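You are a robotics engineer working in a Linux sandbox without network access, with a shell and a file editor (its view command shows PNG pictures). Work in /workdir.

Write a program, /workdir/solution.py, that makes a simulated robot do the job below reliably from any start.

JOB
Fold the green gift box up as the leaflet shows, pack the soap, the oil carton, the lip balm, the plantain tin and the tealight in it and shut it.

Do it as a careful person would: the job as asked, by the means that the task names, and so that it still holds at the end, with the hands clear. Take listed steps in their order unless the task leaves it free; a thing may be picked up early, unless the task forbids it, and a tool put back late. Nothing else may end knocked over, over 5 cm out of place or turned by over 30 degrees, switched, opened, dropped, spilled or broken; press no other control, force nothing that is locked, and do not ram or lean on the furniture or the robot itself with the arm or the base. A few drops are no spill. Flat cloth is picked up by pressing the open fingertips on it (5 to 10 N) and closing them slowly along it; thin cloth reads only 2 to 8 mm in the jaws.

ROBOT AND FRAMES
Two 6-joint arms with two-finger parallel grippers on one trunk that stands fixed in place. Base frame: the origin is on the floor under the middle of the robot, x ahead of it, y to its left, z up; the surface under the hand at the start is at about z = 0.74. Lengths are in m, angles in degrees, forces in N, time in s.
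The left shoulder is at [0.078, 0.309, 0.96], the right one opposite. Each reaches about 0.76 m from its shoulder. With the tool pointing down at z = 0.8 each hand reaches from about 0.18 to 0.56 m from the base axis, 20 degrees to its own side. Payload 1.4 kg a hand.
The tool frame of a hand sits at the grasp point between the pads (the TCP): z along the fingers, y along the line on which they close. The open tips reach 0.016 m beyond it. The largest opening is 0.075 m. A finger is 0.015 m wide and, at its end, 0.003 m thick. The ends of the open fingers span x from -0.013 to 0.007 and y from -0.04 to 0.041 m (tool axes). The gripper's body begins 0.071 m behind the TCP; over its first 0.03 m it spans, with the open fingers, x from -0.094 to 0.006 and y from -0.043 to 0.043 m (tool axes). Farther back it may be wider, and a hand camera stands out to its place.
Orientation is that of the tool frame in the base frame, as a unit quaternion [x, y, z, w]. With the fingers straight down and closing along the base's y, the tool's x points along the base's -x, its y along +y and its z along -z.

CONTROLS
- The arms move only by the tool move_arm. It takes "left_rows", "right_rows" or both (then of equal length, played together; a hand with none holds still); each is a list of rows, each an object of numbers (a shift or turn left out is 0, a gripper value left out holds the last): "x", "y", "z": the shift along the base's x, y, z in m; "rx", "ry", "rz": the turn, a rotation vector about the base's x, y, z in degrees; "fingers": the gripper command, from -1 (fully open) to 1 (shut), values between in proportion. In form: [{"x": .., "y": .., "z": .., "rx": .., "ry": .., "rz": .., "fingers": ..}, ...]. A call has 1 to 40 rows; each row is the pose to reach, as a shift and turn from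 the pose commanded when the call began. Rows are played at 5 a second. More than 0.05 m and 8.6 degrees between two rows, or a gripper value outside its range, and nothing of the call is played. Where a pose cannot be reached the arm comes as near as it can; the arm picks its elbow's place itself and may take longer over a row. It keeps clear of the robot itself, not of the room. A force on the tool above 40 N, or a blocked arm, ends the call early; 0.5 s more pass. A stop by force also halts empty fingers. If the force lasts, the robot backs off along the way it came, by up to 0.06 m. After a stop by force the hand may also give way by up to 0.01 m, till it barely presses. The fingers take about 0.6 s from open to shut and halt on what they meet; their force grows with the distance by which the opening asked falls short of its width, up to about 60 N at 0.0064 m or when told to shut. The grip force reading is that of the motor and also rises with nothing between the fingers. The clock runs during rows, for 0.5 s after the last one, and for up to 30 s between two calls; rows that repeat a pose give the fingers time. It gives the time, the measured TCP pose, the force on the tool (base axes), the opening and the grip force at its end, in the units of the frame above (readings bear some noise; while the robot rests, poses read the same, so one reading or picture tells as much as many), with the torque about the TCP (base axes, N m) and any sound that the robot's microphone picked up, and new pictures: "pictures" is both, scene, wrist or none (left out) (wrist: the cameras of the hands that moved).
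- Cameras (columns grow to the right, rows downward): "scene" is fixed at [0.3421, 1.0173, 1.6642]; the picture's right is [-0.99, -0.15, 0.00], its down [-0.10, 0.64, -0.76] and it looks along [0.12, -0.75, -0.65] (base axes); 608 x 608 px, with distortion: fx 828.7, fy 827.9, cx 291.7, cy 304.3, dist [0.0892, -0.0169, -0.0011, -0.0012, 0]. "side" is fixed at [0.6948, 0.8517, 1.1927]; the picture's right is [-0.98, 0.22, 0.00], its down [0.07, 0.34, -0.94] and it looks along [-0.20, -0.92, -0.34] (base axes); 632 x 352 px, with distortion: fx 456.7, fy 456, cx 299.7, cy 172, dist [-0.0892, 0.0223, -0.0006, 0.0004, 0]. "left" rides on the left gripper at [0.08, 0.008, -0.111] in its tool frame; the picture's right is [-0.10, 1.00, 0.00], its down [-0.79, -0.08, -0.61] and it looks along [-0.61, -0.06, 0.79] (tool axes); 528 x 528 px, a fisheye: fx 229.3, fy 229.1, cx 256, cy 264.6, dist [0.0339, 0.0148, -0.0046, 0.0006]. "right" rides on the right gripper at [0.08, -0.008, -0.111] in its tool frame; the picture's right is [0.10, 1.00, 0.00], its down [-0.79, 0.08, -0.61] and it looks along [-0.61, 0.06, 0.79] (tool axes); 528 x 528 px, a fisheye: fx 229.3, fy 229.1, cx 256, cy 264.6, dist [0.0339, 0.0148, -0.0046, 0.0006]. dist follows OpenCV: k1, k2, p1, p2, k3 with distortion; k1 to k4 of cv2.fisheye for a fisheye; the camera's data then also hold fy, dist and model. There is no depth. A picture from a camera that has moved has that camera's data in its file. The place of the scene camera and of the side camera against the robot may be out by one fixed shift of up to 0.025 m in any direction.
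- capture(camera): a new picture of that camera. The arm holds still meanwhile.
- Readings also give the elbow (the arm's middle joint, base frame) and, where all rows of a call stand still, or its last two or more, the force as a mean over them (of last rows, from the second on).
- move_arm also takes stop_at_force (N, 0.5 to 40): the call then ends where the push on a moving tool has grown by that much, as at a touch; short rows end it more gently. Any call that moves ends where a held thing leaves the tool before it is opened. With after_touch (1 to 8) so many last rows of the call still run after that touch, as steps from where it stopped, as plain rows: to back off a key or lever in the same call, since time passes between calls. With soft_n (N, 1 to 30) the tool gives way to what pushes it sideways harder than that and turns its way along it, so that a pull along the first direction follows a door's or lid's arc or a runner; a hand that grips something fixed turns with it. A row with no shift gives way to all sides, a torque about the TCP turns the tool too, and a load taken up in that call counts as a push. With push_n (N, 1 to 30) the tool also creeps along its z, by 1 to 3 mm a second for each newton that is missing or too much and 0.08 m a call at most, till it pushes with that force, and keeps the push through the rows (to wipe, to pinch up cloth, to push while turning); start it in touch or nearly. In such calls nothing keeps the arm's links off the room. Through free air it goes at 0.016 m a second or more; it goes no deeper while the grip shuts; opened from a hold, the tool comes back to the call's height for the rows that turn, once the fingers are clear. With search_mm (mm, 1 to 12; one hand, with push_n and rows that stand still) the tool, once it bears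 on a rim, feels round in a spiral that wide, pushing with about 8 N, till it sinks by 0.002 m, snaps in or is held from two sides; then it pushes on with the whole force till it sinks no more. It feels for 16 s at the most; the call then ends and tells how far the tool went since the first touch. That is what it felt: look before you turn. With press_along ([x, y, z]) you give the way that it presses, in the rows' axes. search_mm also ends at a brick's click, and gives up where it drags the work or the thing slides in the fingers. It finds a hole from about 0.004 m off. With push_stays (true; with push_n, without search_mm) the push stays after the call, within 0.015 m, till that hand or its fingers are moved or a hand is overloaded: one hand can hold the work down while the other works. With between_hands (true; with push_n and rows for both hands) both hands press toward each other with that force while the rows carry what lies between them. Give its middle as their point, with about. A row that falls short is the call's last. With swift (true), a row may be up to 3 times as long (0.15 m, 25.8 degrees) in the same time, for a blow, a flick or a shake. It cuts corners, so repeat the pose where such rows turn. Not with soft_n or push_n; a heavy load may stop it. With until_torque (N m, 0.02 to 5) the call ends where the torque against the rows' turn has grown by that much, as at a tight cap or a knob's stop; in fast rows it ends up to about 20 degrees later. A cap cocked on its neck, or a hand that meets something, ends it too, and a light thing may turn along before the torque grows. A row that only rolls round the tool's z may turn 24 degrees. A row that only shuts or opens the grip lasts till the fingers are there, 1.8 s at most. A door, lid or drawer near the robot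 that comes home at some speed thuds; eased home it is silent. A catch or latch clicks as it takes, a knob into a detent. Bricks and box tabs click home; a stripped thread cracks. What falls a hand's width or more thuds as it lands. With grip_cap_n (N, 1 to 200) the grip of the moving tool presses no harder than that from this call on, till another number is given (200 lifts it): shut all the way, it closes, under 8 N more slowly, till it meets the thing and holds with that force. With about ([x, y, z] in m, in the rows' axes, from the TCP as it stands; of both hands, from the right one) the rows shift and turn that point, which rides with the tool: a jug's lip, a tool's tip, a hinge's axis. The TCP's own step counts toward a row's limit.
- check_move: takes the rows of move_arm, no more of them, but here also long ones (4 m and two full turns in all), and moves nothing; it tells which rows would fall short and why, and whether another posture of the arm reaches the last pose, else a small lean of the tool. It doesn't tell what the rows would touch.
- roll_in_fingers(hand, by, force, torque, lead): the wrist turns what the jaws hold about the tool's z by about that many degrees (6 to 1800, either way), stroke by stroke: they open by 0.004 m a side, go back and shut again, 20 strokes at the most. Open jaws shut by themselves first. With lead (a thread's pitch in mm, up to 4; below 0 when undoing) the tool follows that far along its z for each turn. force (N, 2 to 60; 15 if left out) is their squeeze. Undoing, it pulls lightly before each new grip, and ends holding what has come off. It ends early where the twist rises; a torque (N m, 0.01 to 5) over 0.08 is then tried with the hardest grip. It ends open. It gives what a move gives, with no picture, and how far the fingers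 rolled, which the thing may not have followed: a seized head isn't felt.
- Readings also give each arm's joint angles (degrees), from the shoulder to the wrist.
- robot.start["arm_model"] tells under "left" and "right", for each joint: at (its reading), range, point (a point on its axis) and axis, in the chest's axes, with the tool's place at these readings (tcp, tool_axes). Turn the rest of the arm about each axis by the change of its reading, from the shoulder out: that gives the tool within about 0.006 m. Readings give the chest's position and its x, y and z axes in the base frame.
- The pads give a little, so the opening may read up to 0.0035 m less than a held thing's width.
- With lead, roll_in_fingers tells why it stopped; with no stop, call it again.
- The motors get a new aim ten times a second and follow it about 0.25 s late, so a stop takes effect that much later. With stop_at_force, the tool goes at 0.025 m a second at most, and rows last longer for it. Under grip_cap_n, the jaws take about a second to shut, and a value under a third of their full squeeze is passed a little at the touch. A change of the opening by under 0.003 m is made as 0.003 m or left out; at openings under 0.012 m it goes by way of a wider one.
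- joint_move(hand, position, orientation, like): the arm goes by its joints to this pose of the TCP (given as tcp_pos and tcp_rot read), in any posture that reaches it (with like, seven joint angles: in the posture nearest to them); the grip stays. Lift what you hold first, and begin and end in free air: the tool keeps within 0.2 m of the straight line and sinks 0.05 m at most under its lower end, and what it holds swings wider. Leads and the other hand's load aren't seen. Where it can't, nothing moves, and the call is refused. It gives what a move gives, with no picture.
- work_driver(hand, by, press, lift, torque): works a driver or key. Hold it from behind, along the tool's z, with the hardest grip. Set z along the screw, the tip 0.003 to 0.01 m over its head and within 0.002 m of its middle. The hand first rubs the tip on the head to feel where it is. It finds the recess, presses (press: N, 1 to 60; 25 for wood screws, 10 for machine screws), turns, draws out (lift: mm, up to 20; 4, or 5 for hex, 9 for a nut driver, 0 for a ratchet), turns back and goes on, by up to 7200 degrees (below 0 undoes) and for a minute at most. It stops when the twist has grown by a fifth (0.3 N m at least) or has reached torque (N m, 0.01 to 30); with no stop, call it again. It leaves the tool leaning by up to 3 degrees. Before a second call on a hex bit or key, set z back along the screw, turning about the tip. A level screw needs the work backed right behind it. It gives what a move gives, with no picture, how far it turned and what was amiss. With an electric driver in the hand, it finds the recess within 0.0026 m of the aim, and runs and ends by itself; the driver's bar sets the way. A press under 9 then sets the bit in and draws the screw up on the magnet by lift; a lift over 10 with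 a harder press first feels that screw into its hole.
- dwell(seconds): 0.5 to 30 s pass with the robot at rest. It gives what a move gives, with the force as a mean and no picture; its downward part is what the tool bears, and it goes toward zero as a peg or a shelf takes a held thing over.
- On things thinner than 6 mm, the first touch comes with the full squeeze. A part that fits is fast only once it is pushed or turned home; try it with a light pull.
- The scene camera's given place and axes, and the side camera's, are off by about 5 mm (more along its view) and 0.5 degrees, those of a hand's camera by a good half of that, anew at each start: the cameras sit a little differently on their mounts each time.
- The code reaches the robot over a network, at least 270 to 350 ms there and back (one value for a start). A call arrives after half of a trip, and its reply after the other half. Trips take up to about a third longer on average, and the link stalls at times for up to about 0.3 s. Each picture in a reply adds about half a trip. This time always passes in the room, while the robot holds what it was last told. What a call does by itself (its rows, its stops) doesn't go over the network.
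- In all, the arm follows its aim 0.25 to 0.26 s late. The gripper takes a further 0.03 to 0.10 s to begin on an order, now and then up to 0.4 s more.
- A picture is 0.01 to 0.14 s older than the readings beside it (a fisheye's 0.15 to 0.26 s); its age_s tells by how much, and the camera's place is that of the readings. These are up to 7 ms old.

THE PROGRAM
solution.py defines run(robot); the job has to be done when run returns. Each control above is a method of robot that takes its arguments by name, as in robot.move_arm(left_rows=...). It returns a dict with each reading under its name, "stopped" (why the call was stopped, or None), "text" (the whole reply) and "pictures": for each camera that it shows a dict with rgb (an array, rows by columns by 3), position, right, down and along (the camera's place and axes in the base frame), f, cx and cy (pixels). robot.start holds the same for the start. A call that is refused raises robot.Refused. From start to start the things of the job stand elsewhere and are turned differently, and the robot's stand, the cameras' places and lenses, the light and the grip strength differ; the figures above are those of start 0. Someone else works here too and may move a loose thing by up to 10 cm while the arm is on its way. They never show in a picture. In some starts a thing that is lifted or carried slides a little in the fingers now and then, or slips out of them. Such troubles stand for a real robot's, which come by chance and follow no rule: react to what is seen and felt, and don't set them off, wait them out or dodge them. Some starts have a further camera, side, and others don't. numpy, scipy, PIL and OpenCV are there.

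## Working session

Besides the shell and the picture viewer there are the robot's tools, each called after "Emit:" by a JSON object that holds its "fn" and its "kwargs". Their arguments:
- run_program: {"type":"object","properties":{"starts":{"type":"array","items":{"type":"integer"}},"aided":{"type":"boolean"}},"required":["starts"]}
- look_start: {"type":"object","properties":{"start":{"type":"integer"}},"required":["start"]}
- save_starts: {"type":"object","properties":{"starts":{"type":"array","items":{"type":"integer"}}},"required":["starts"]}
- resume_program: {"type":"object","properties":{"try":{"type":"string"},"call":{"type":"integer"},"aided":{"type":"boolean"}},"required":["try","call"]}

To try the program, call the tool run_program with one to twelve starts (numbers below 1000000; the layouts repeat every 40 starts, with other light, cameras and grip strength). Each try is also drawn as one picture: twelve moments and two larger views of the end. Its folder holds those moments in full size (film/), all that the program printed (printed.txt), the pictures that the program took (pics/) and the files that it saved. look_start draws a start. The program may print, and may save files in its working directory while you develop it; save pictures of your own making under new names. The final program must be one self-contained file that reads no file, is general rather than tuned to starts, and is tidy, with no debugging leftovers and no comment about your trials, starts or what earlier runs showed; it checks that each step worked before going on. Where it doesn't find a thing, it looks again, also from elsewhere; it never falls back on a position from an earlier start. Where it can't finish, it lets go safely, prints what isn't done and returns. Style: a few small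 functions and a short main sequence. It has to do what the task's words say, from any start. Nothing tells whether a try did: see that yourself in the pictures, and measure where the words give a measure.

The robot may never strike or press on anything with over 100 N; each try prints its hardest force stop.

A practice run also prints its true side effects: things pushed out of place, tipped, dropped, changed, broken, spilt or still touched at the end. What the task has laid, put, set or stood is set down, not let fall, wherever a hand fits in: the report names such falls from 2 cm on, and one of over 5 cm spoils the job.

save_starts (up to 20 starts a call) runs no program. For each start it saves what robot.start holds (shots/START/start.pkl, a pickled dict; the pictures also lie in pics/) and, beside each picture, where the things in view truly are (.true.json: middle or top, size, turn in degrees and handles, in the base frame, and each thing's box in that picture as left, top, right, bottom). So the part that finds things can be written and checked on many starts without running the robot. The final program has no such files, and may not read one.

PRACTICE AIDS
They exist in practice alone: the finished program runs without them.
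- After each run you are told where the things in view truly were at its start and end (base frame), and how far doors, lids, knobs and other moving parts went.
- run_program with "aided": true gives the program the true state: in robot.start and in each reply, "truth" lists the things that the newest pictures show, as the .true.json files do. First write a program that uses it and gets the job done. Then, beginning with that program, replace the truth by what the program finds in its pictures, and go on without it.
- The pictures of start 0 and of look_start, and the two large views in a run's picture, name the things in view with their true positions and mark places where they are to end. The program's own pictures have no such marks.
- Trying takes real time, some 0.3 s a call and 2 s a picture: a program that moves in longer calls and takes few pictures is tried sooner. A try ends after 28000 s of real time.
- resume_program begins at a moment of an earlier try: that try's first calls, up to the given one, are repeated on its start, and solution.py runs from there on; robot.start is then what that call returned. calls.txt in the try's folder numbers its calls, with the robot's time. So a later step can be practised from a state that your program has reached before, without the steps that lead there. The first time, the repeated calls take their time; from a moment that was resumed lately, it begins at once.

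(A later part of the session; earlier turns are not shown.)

Emit:
{"fn": "run_program", "kwargs": {"starts": [34,25,23,15], "aided": true}}

```text
start 34: the program ran to its end; ended at 314 s after 149 calls; force stops 1, the hardest at 40 N; side effects: none; picture: runs/069_start34/film.png
truly, at the start (base frame, m): green gift box middle [0.405, 0.019, 0.741], turned 167.0 degrees; soap middle [0.338, 0.381, 0.75], turned -9.0 degrees; green gift box inside top [0.405, 0.017, 0.743], turned 167.0 degrees; oil carton middle [0.383, -0.374, 0.751], turned -83.0 degrees; lip balm middle [0.336, -0.292, 0.751], turned 177.0 degrees; plantain tin middle [0.372, 0.285, 0.749], turned -25.0 degrees; tealight middle [0.435, 0.294, 0.748], turned -90.0 degrees; green gift box right back ear middle [0.262, -0.04, 0.741], turned to 0.0 degrees (shut 90.0, open 0.0); green gift box right lid wing middle [0.251, -0.13, 0.741], turned to 0.0 degrees (shut 90.0, open 0.0); green gift box right front ear middle [0.304, 0.138, 0.741], turned to -0.0 degrees (shut 90.0, open 0.0); green gift box back wall middle [0.384, -0.07, 0.741], turned to -0.0 degrees (shut 90.0, open 0.0); green gift box right side middle [0.282, 0.048, 0.741], turned to 0.0 degrees (shut 90.0, open 0.0); green gift box lid middle [0.364, -0.154, 0.741], turned to 0.0 degrees (shut 90.0, open 0.0); green gift box wall top middle [0.433, 0.134, 0.741], turned to -0.0 degrees (shut 90.0, open 0.0); green gift box front wall middle [0.426, 0.107, 0.741], turned to -0.0 degrees (shut 90.0, open 0.0); green gift box inner wall middle [0.439, 0.161, 0.741], turned to 0.0 degrees (shut 90.0, open 0.0)
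truly, at the end (base frame, m): green gift box middle [0.379, -0.001, 0.742], turned -179.0 degrees; soap middle [0.338, 0.381, 0.75], turned -9.0 degrees; green gift box inside top [0.379, -0.002, 0.743], turned -179.0 degrees; oil carton middle [0.383, -0.374, 0.751], turned -83.0 degrees; lip balm middle [0.283, -0.33, 0.751], turned 90.0 degrees; plantain tin middle [0.372, 0.285, 0.749], turned -25.0 degrees; tealight middle [0.435, 0.294, 0.748], turned -90.0 degrees; green gift box left side middle [0.485, 0.002, 0.766], turned to 78.8 degrees (shut 90.0, open 0.0); green gift box left front ear middle [0.486, 0.094, 0.765], turned to -6.7 degrees (shut 90.0, open 0.0); green gift box left back ear middle [0.49, -0.088, 0.765], turned to -6.7 degrees (shut 90.0, open 0.0); green gift box front wall middle [0.377, 0.091, 0.742], turned to 0.1 degrees (shut 90.0, open 0.0); green gift box wall top middle [0.376, 0.119, 0.742], turned to -0.0 degrees (shut 90.0, open 0.0); green gift box inner wall middle [0.375, 0.146, 0.742], turned to -0.0 degrees (shut 90.0, open 0.0); green gift box back wall middle [0.381, -0.092, 0.741], turned to -0.0 degrees (shut 90.0, open 0.0); green gift box left lid wing middle [0.498, -0.178, 0.742], turned to 0.2 degrees (shut 90.0, open 0.0); green gift box right side middle [0.272, -0.003, 0.766], turned to 78.3 degrees (shut 90.0, open 0.0)
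truly, parts that move: green gift box right back ear turns from 90 (shut) to 0 (open) degrees: 0 at the start, -10.1 to 0.5 on the way, 0.5 at the end; green gift box right lid wing turns from 90 (shut) to 0 (open) degrees: 0 at the start, 0 to 0.4 on the way, 0.4 at the end; green gift box right front ear turns from 90 (shut) to 0 (open) degrees: -0 at the start, -10.2 to 0.1 on the way, 0.1 at the end; green gift box back wall turns from 90 (shut) to 0 (open) degrees: -0 at the start, -0.2 to 0.2 on the way, -0 at the end; green gift box right side turns from 90 (shut) to 0 (open) degrees: 0 at the start, 0 to 139.6 on the way, 78.3 at the end; green gift box lid turns from 90 (shut) to 0 (open) degrees: 0 at the start, -0.2 to 0.1 on the way, -0 at the end; green gift box wall top turns from 90 (shut) to 0 (open) degrees: -0 at the start, -0 to -0 on the way, -0 at the end; green gift box front wall turns from 90 (shut) to 0 (open) degrees: -0 at the start, -0 to 0.4 on the way, 0.1 at the end

start 25: the program ran to its end; ended at 527 s after 240 calls; force stops 0; side effects: none; picture: runs/069_start25/film.png
truly, at the start (base frame, m): green gift box middle [0.42, 0.094, 0.741], turned 155.0 degrees; soap middle [0.384, 0.466, 0.75], turned 81.0 degrees; green gift box inside top [0.419, 0.092, 0.743], turned 155.0 degrees; oil carton middle [0.389, -0.366, 0.751], turned 86.0 degrees; lip balm middle [0.452, -0.229, 0.751], turned 84.0 degrees; plantain tin middle [0.377, 0.353, 0.749], turned -5.0 degrees; tealight middle [0.504, 0.345, 0.748], turned -77.0 degrees; green gift box right lid wing middle [0.24, -0.022, 0.741], turned to 0.0 degrees (shut 90.0, open 0.0); green gift box right front ear middle [0.344, 0.23, 0.741], turned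 to -0.0 degrees (shut 90.0, open 0.0); green gift box lid middle [0.346, -0.067, 0.741], turned to -0.0 degrees (shut 90.0, open 0.0); green gift box right back ear middle [0.267, 0.064, 0.741], turned to 0.0 degrees (shut 90.0, open 0.0); green gift box lid flap middle [0.312, -0.142, 0.741], turned to 0.0 degrees (shut 90.0, open 0.0); green gift box back wall middle [0.382, 0.011, 0.741], turned to -0.0 degrees (shut 90.0, open 0.0); green gift box right side middle [0.305, 0.146, 0.741], turned to 0.0 degrees (shut 90.0, open 0.0); green gift box inner wall middle [0.481, 0.227, 0.741], turned to -0.0 degrees (shut 90.0, open 0.0); green gift box wall top middle [0.469, 0.202, 0.741], turned to -0.0 degrees (shut 90.0, open 0.0)
truly, at the end (base frame, m): green gift box middle [0.329, -0.013, 0.741], turned -171.0 degrees; soap middle [0.384, 0.466, 0.75], turned 81.0 degrees; green gift box inside top [0.33, -0.014, 0.743], turned -171.0 degrees; oil carton middle [0.389, -0.366, 0.751], turned 86.0 degrees; lip balm middle [0.504, -0.335, 0.751], turned 90.0 degrees; plantain tin middle [0.377, 0.353, 0.749], turned -5.0 degrees; tealight middle [0.504, 0.345, 0.748], turned -77.0 degrees; green gift box left side middle [0.436, 0.003, 0.765], turned to 75.8 degrees (shut 90.0, open 0.0); green gift box left back ear middle [0.449, -0.086, 0.765], turned to 0.5 degrees (shut 90.0, open 0.0); green gift box left front ear middle [0.422, 0.095, 0.765], turned to 0.4 degrees (shut 90.0, open 0.0); green gift box back wall middle [0.343, -0.103, 0.742], turned to 0.0 degrees (shut 90.0, open 0.0); green gift box front wall middle [0.316, 0.078, 0.742], turned to 0.2 degrees (shut 90.0, open 0.0); green gift box wall top middle [0.312, 0.105, 0.742], turned to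 -0.1 degrees (shut 90.0, open 0.0); green gift box left lid wing middle [0.47, -0.174, 0.742], turned to 0.1 degrees (shut 90.0, open 0.0); green gift box inner wall middle [0.308, 0.132, 0.742], turned to -0.0 degrees (shut 90.0, open 0.0); green gift box lid middle [0.355, -0.188, 0.742], turned to -0.0 degrees (shut 90.0, open 0.0)
truly, parts that move: green gift box right lid wing turns from 90 (shut) to 0 (open) degrees: 0 at the start, 0 to 0.1 on the way, 0.1 at the end; green gift box right front ear turns from 90 (shut) to 0 (open) degrees: -0 at the start, -16 to -0 on the way, -0.7 at the end; green gift box lid turns from 90 (shut) to 0 (open) degrees: -0 at the start, -0.1 to 0.2 on the way, -0 at the end; green gift box right back ear turns from 90 (shut) to 0 (open) degrees: 0 at the start, -16 to 0.1 on the way, -0.7 at the end; green gift box lid flap turns from 90 (shut) to 0 (open) degrees: 0 at the start, 0 to 0 on the way, -0 at the end; green gift box back wall turns from 90 (shut) to 0 (open) degrees: -0 at the start, -0.5 to 0.2 on the way, 0 at the end; green gift box right side turns from 90 (shut) to 0 (open) degrees: 0 at the start, 0 to 142 on the way, 75.3 at the end; green gift box inner wall turns from 90 (shut) to 0 (open) degrees: -0 at the start, -0 to -0 on the way, -0 at the end

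start 23: the program ran to its end; ended at 219 s after 113 calls; force stops 0; side effects: none; picture: runs/069_start23/film.png
truly, at the start (base frame, m): green gift box middle [0.318, 0.046, 0.741], turned -158.0 degrees; soap middle [0.326, 0.35, 0.75], turned -95.0 degrees; green gift box inside top [0.319, 0.044, 0.743], turned -158.0 degrees; oil carton middle [0.308, -0.407, 0.751], turned -61.0 degrees; lip balm middle [0.296, -0.325, 0.751], turned 49.0 degrees; plantain tin middle [0.243, 0.257, 0.749], turned -135.0 degrees; tealight middle [0.402, 0.271, 0.748], turned -81.0 degrees; green gift box front wall middle [0.284, 0.13, 0.741], turned to -0.0 degrees (shut 90.0, open 0.0); green gift box wall top middle [0.274, 0.156, 0.741], turned to -0.0 degrees (shut 90.0, open 0.0); green gift box inner wall middle [0.264, 0.182, 0.741], turned to -0.0 degrees (shut 90.0, open 0.0); green gift box left front ear middle [0.401, 0.178, 0.741], turned to -0.0 degrees (shut 90.0, open 0.0); green gift box left side middle [0.435, 0.092, 0.741], turned to 0.0 degrees (shut 90.0, open 0.0); green gift box right front ear middle [0.167, 0.085, 0.741], turned to -0.0 degrees (shut 90.0, open 0.0); green gift box right side middle [0.201, -0.001, 0.741], turned to 0.0 degrees (shut 90.0, open 0.0); green gift box back wall middle [0.352, -0.039, 0.741], turned to -0.0 degrees (shut 90.0, open 0.0); green gift box left back ear middle [0.469, 0.008, 0.741], turned to 0.0 degrees (shut 90.0, open 0.0)
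truly, at the end (base frame, m): green gift box middle [0.42, -0.002, 0.742], turned -174.0 degrees; soap middle [0.326, 0.35, 0.75], turned -95.0 degrees; green gift box inside top [0.42, -0.003, 0.743], turned -174.0 degrees; oil carton middle [0.308, -0.407, 0.751], turned -61.0 degrees; lip balm middle [0.288, -0.332, 0.751], turned 91.0 degrees; plantain tin middle [0.243, 0.257, 0.749], turned -135.0 degrees; tealight middle [0.402, 0.271, 0.748], turned -81.0 degrees; green gift box left side middle [0.528, 0.009, 0.765], turned to 73.4 degrees (shut 90.0, open 0.0); green gift box left back ear middle [0.536, -0.081, 0.765], turned to 0.9 degrees (shut 90.0, open 0.0); green gift box left front ear middle [0.518, 0.101, 0.765], turned to 0.8 degrees (shut 90.0, open 0.0); green gift box back wall middle [0.429, -0.092, 0.742], turned to -0.1 degrees (shut 90.0, open 0.0); green gift box front wall middle [0.411, 0.089, 0.742], turned to 0.1 degrees (shut 90.0, open 0.0); box leaflet middle [0.68, -0.1, 0.873], turned -87.0 degrees; green gift box wall top middle [0.408, 0.117, 0.742], turned to -0.0 degrees (shut 90.0, open 0.0); green gift box left lid wing middle [0.553, -0.169, 0.742], turned to 0.2 degrees (shut 90.0, open 0.0); green gift box inner wall middle [0.405, 0.144, 0.742], turned to -0.0 degrees (shut 90.0, open 0.0)
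truly, parts that move: green gift box front wall turns from 90 (shut) to 0 (open) degrees: -0 at the start, -0.1 to 0.1 on the way, 0.1 at the end; green gift box wall top turns from 90 (shut) to 0 (open) degrees: -0 at the start, -0 to -0 on the way, -0 at the end; green gift box inner wall turns from 90 (shut) to 0 (open) degrees: -0 at the start, -0 to -0 on the way, -0 at the end; green gift box left front ear turns from 90 (shut) to 0 (open) degrees: -0 at the start, -10.5 to 0.8 on the way, 0.8 at the end; green gift box left side turns from 90 (shut) to 0 (open) degrees: 0 at the start, 0 to 141.1 on the way, 73.4 at the end; green gift box right front ear turns from 90 (shut) to 0 (open) degrees: -0 at the start, -0 to -0 on the way, -0 at the end; green gift box right side turns from 90 (shut) to 0 (open) degrees: 0 at the start, 0 to 0 on the way, 0 at the end; green gift box back wall turns from 90 (shut) to 0 (open) degrees: -0 at the start, -0.1 to 0.2 on the way, -0.1 at the end

start 15: the program ran to its end; ended at 126 s after 66 calls; force stops 0; side effects: none; picture: runs/069_start15/film.png
truly, at the start (base frame, m): green gift box middle [0.524, 0.043, 0.741], turned 167.0 degrees; soap middle [0.502, 0.336, 0.75], turned 148.0 degrees; green gift box inside top [0.524, 0.041, 0.743], turned 167.0 degrees; oil carton middle [0.504, -0.427, 0.751], turned -79.0 degrees; lip balm middle [0.555, -0.339, 0.751], turned 77.0 degrees; plantain tin middle [0.45, 0.24, 0.749], turned 6.0 degrees; tealight middle [0.606, 0.264, 0.748], turned 114.0 degrees; lavender oil bottle middle [0.28, 0.71, 0.94], turned -140.0 degrees; lid middle [0.28, 0.71, 0.974], turned -140.0 degrees; eucalyptus oil bottle middle [0.28, 0.78, 0.94],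 turned 180.0 degrees; green gift box right lid wing middle [0.372, -0.107, 0.741], turned to 0.0 degrees (shut 90.0, open 0.0); green gift box right back ear middle [0.381, -0.017, 0.741], turned to 0.0 degrees (shut 90.0, open 0.0); green gift box lid middle [0.485, -0.13, 0.741], turned to -0.0 degrees (shut 90.0, open 0.0); green gift box lid flap middle [0.467, -0.209, 0.741], turned to 0.0 degrees (shut 90.0, open 0.0); green gift box back wall middle [0.504, -0.046, 0.741], turned to -0.0 degrees (shut 90.0, open 0.0); green gift box right side middle [0.401, 0.071, 0.741], turned to 0.0 degrees (shut 90.0, open 0.0)
truly, at the end (base frame, m): green gift box middle [0.529, 0.047, 0.742], turned 168.0 degrees; soap middle [0.502, 0.336, 0.75], turned 148.0 degrees; green gift box inside top [0.529, 0.046, 0.743], turned 168.0 degrees; oil carton middle [0.504, -0.427, 0.751], turned -79.0 degrees; lip balm middle [0.555, -0.339, 0.751], turned 77.0 degrees; plantain tin middle [0.439, 0.253, 0.749], turned 7.0 degrees; tealight middle [0.606, 0.264, 0.748], turned 114.0 degrees; green gift box right back ear middle [0.392, -0.016, 0.756], turned to 0.4 degrees (shut 90.0, open 0.0); green gift box right side middle [0.411, 0.073, 0.756], turned to 36.6 degrees (shut 90.0, open 0.0); green gift box right lid wing middle [0.378, -0.104, 0.742], turned to 0.0 degrees (shut 90.0, open 0.0); green gift box back wall middle [0.51, -0.042, 0.742], turned to 0.0 degrees (shut 90.0, open 0.0); green gift box right front ear middle [0.431, 0.163, 0.756], turned to -0.0 degrees (shut 90.0, open 0.0); green gift box lid middle [0.492, -0.126, 0.742], turned to -0.1 degrees (shut 90.0, open 0.0); green gift box front wall middle [0.549, 0.136, 0.742], turned to 0.4 degrees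 (shut 90.0, open 0.0); green gift box wall top middle [0.555, 0.164, 0.742], turned to -0.0 degrees (shut 90.0, open 0.0); green gift box lid flap middle [0.474, -0.206, 0.742], turned to 0.0 degrees (shut 90.0, open 0.0)
truly, parts that move: green gift box right lid wing turns from 90 (shut) to 0 (open) degrees: 0 at the start, 0 to 0 on the way, 0 at the end; green gift box right back ear turns from 90 (shut) to 0 (open) degrees: 0 at the start, 0 to 0.4 on the way, 0.4 at the end; green gift box lid turns from 90 (shut) to 0 (open) degrees: -0 at the start, -0.3 to -0 on the way, -0.1 at the end; green gift box lid flap turns from 90 (shut) to 0 (open) degrees: 0 at the start, 0 to 0 on the way, 0 at the end; green gift box back wall turns from 90 (shut) to 0 (open) degrees: -0 at the start, -0 to 0.3 on the way, 0 at the end; green gift box right side turns from 90 (shut) to 0 (open) degrees: 0 at the start, 0 to 69 on the way, 36.6 at the end; green gift box right front ear turns from 90 (shut) to 0 (open) degrees: -0 at the start, -0 to -0 on the way, -0 at the end; green gift box inner wall turns from 90 (shut) to 0 (open) degrees: -0 at the start, -0 to -0 on the way, 0 at the end
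```

```bash
cd /workdir; ls; wc -l src/*.py; cat solution.py; cat dev.py; cat lg.py
```

```text
__pycache__
box.py
brief.py
build.py
cam.py
coll.py
dev.py
finger.py
fit0.py
kin.py
last.sh
lg.py
lib.py
main.py
mock.py
mont.py
old
ops.py
ops_anchor.py
pics
plan.py
runs
shots
solution.py
src
start0
steps.py
v
work.py
  230 src/1_base.py
  247 src/2_vision.py
  227 src/3_arms.py
  127 src/4_plan.py
  304 src/5_fold.py
  145 src/6_pack.py
   65 src/7_main.py
 1345 total
import sys; sys.path.insert(0,'/workdir')
import dev, main as M
def fresh(robot):
    cell=M.Cell(robot); M.survey(cell); M.clear_way(cell,M.stations(cell)); M.raise_sides(cell)
def run(robot): dev.start(robot,fresh)
"""development hooks round main.py: log, snapshots"""
import main as M, numpy as np, sys, pickle, glob, copy, traceback, time, cv2
np.set_printoptions(precision=1,suppress=True,linewidth=220)
TRUE={'front wall':'front','wall top':'top','inner wall':'inner','back wall':'back','lid':'lid','lid flap':'flap'}
for s,n in (('left','far'),('right','near')): TRUE.update({s+' side':n+' side',s+' front ear':n+' front ear',s+' back ear':n+' back ear',s+' lid wing':n+' wing'})
SHORT={n:(''.join(w[0] for w in n.split()) if ' ' in n else n) for n in TRUE.values()}
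class G: n=0; ang={}; box=np.zeros(3); tilt=0; things={}; shown={}; sbox=np.zeros(3); snaps={}; looks=[]; t0=time.time()
def say(*a): open('log.txt','a').write(' '.join(str(x) for x in a)+'\n')
def I(v): return '('+' '.join('%.0f'%x for x in v)+')'
def truth(r):
    for t in r.get('truth',[]):
        n=t['name'].replace('green gift box','').strip()
        if n in TRUE and 'now' in t: G.ang[TRUE[n]]=t['now']
        elif n=='': G.box=np.array([t['centre'][0]*1e3,t['centre'][1]*1e3,t['yaw']%360-180]); G.tilt=t['tilt']
        elif 'centre' in t: G.things[n]=t
def where():
    f=sys._getframe(2); out=[]
    while f:
        if f.f_code.co_filename.endswith(('main.py','solution.py','exp.py')) and f.f_code.co_name not in ('play','call','capture','run'): out.append(f.f_code.co_name)
        f=f.f_back
    return '<'.join(out[:2])
def changes():
    o=''
    if (abs(G.box-G.sbox)>[1.5,1.5,.8]).any(): o+=' box'+I(G.box); G.sbox=G.box
    if G.tilt>1: o+=' tilt%.0f'%G.tilt
    for k,v in G.ang.items():
        if abs(v-G.shown.get(k,0))>2: o+=' %s=%.0f'%(SHORT[k],v); G.shown[k]=v
    return o
_call=M.Cell.call
def call(c,control,**a):
    r=_call(c,control,**a); G.n+=1; truth(r)
    if control=='move_arm':
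        arm=c.arms[M.LEFT if 'left_rows' in a else M.RIGHT]; tip=M.carry(np.linalg.inv(c.box())@arm.where(),M.TIP)
        ex=' '.join(l for l in r['text'].split('\n') if l.startswith('heard'))+(' STOP '+r['stopped'][:45] if r['stopped'] else '')+(' REACH '+r['text'][r['text'].index('out of reach')-60:][:160] if 'out of reach' in r['text'] else '')
        say('m',G.n,'t%d'%r['time'],where(),arm.name[0],I(tip),'e'+I(arm.miss(arm.way.pose)),'w%.0f'%arm.width(),'g%.0f'%r[arm.name+'_gripper_force'],changes(),ex)
    return r
M.Cell.call=call
def state(c):
    d={k:v for k,v in c.__dict__.items() if k not in ('robot','reply','arms')}
    return copy.deepcopy((d,{h:{k:v for k,v in a.__dict__.items() if k!='cell'} for h,a in c.arms.items()}))
def snap(c): G.snaps[G.n]=(c.reply['time'],c.reply['left_tcp_pos'],c.reply['right_tcp_pos'],state(c))
_look=M.Cell.look
def look(c,arm=None,*loose):
    before=state(c); out=_look(c,arm,*loose); inv=np.linalg.inv
    G.looks.append(dict(n=G.n,before=before,hand=arm and arm.hand,loose=loose,reply={k:v for k,v in c.reply.items() if k not in ('pictures','truth')},ang=dict(G.ang),box=G.box,cams=[G.cams[k] for k in ['scene']+([arm.name] if arm else [])]))
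    bad=' '.join('%s:%.0f/%.0f'%(SHORT[k],v,G.ang[k]) for k,v in c.angles.items() if k in G.ang and abs(v-G.ang[k])>3.5)
    say('L',G.n,where(),arm.name[0] if arm else '-',c.support,'d'+str(c.spot-G.box) if G.ang else I(c.spot),'err',arm.error if arm else '','BAD '+bad if bad else '',changes(),
        '' if G.ang else ' '.join('%s~%.0f'%(SHORT[k],c.angles[k]) for g in loose for k in g)); return out
M.Cell.look=look
_cap=M.Cell.capture; G.cams={}; G.npic=0
def capture(c,camera):
    p=_cap(c,camera); G.npic+=1; G.cams[camera]=({k:v for k,v in c.reply['pictures'][camera].items() if k!='rgb'},camera,G.npic); return p
M.Cell.capture=capture
_move=M.Arm.move
def move(a,*w,**k): _move(a,*w,**k); snap(a.cell)
M.Arm.move=move
def step(name):
    f=getattr(M,name)
    def g(c,*a,**k):
        say('>',name,*[getattr(x,'name',x) for x in a if not callable(x)][:1]); out=f(c,*a,**k); c.call('dwell',seconds=.5); snap(c)
        say('S',G.n,'t%d'%c.reply['time'],name,*[getattr(x,'name',x) for x in a][:1],'box'+I(G.box if G.ang else c.spot),' '.join('%s=%.0f'%(SHORT[k],v) for k,v in (G.ang or c.angles).items() if abs(v)>2)); return out
    setattr(M,name,g)
for n in ('survey','clear_way','crease','slide','turn_ear','lock_front','raise_back','pack','shut'): step(n)
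_notice=M.notice
def notice(t,views,floor=0):
    ok=_notice(t,views,floor); tr=G.things.get(t.name)
    say('N',t.name,ok,I(t.spot) if ok else '','true'+I([*np.array(tr['centre'])*1e3,(tr['yaw'])%180-90,tr['tilt']]) if tr else ''); return ok
M.notice=notice
_pair=M.best_pair
def best_pair(*a):
    s,w,h=_pair(*a); say('P',round(s) if w else None,w and (w.hand,np.round(w.style).tolist(),h.style[0])); return s,w,h
M.best_pair=best_pair
_stroke=M.stroke
def stroke(arm,name,at,lean,most):
    a=M.fold_of(arm.cell,name); _stroke(arm,name,at,lean,most); R=at(0,0,0,0).pose
    say('K',name,arm.name[0],'sway%.0f'%np.degrees(np.arccos(-R[2,2]+1e-9 if R[2,2]>0 else min(1,-R[2,2]))),'%.0f->%.0f'%(a,M.fold_of(arm.cell,name)))
M.stroke=stroke
def start(robot,fresh,resumed=None):
    truth(robot.start)
    try:
        if robot.start['time']==0: fresh(robot)
        else:
            for f in sorted(glob.glob('/workdir/runs/*/cell.pkl'))[::-1]:
                hit=[(n,v) for n,v in pickle.load(open(f,'rb')).items() if v[0]==robot.start['time'] and np.allclose([v[1],v[2]],[robot.start['left_tcp_pos'],robot.start['right_tcp_pos']],atol=3e-4)]
                if hit: break
            else: raise Exception('no snapshot')
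            G.n,(_,_,_,(d,arms))=hit[-1]; c=M.Cell.__new__(M.Cell); c.__dict__.update(d,robot=robot,reply=robot.start,arms={})
            for h,a in arms.items(): c.arms[h]=M.Arm.__new__(M.Arm); c.arms[h].__dict__.update(a,cell=c)
            say('resumed',f,G.n); resumed(c)
    except Exception: say('X',traceback.format_exc()[-420:].replace('\n','|'))
    finally: pickle.dump(G.snaps,open('cell.pkl','wb')); pickle.dump(G.looks,open('looks.pkl','wb')); say('wall',round(time.time()-G.t0))
"""lg.py REGEX [starts] [from-to]: lines of the newest run's logs"""
import sys,glob,re,os
n=os.environ.get("N") or sorted(glob.glob("/workdir/runs/*"))[-1].split("/")[-1][:3]
for d in sorted(glob.glob(f'/workdir/runs/{n}_*')):
    if len(sys.argv)>2 and sys.argv[2] and d.split('start')[-1] not in sys.argv[2].split(','): continue
    print('==',d[14:]); a,b=map(int,sys.argv[3].split('-')) if len(sys.argv)>3 else (0,9999); k=0
    for l in open(d+'/log.txt'):
        m=re.match(r'[mLS] (\d+)',l); k=int(m.group(1)) if m else k
        if re.search(sys.argv[1],l) and a<=k<=b: print(re.sub(r'\s+',' ',l).replace('[ ','[').replace(' ]',']')[:int(os.environ.get('W',170))])
```

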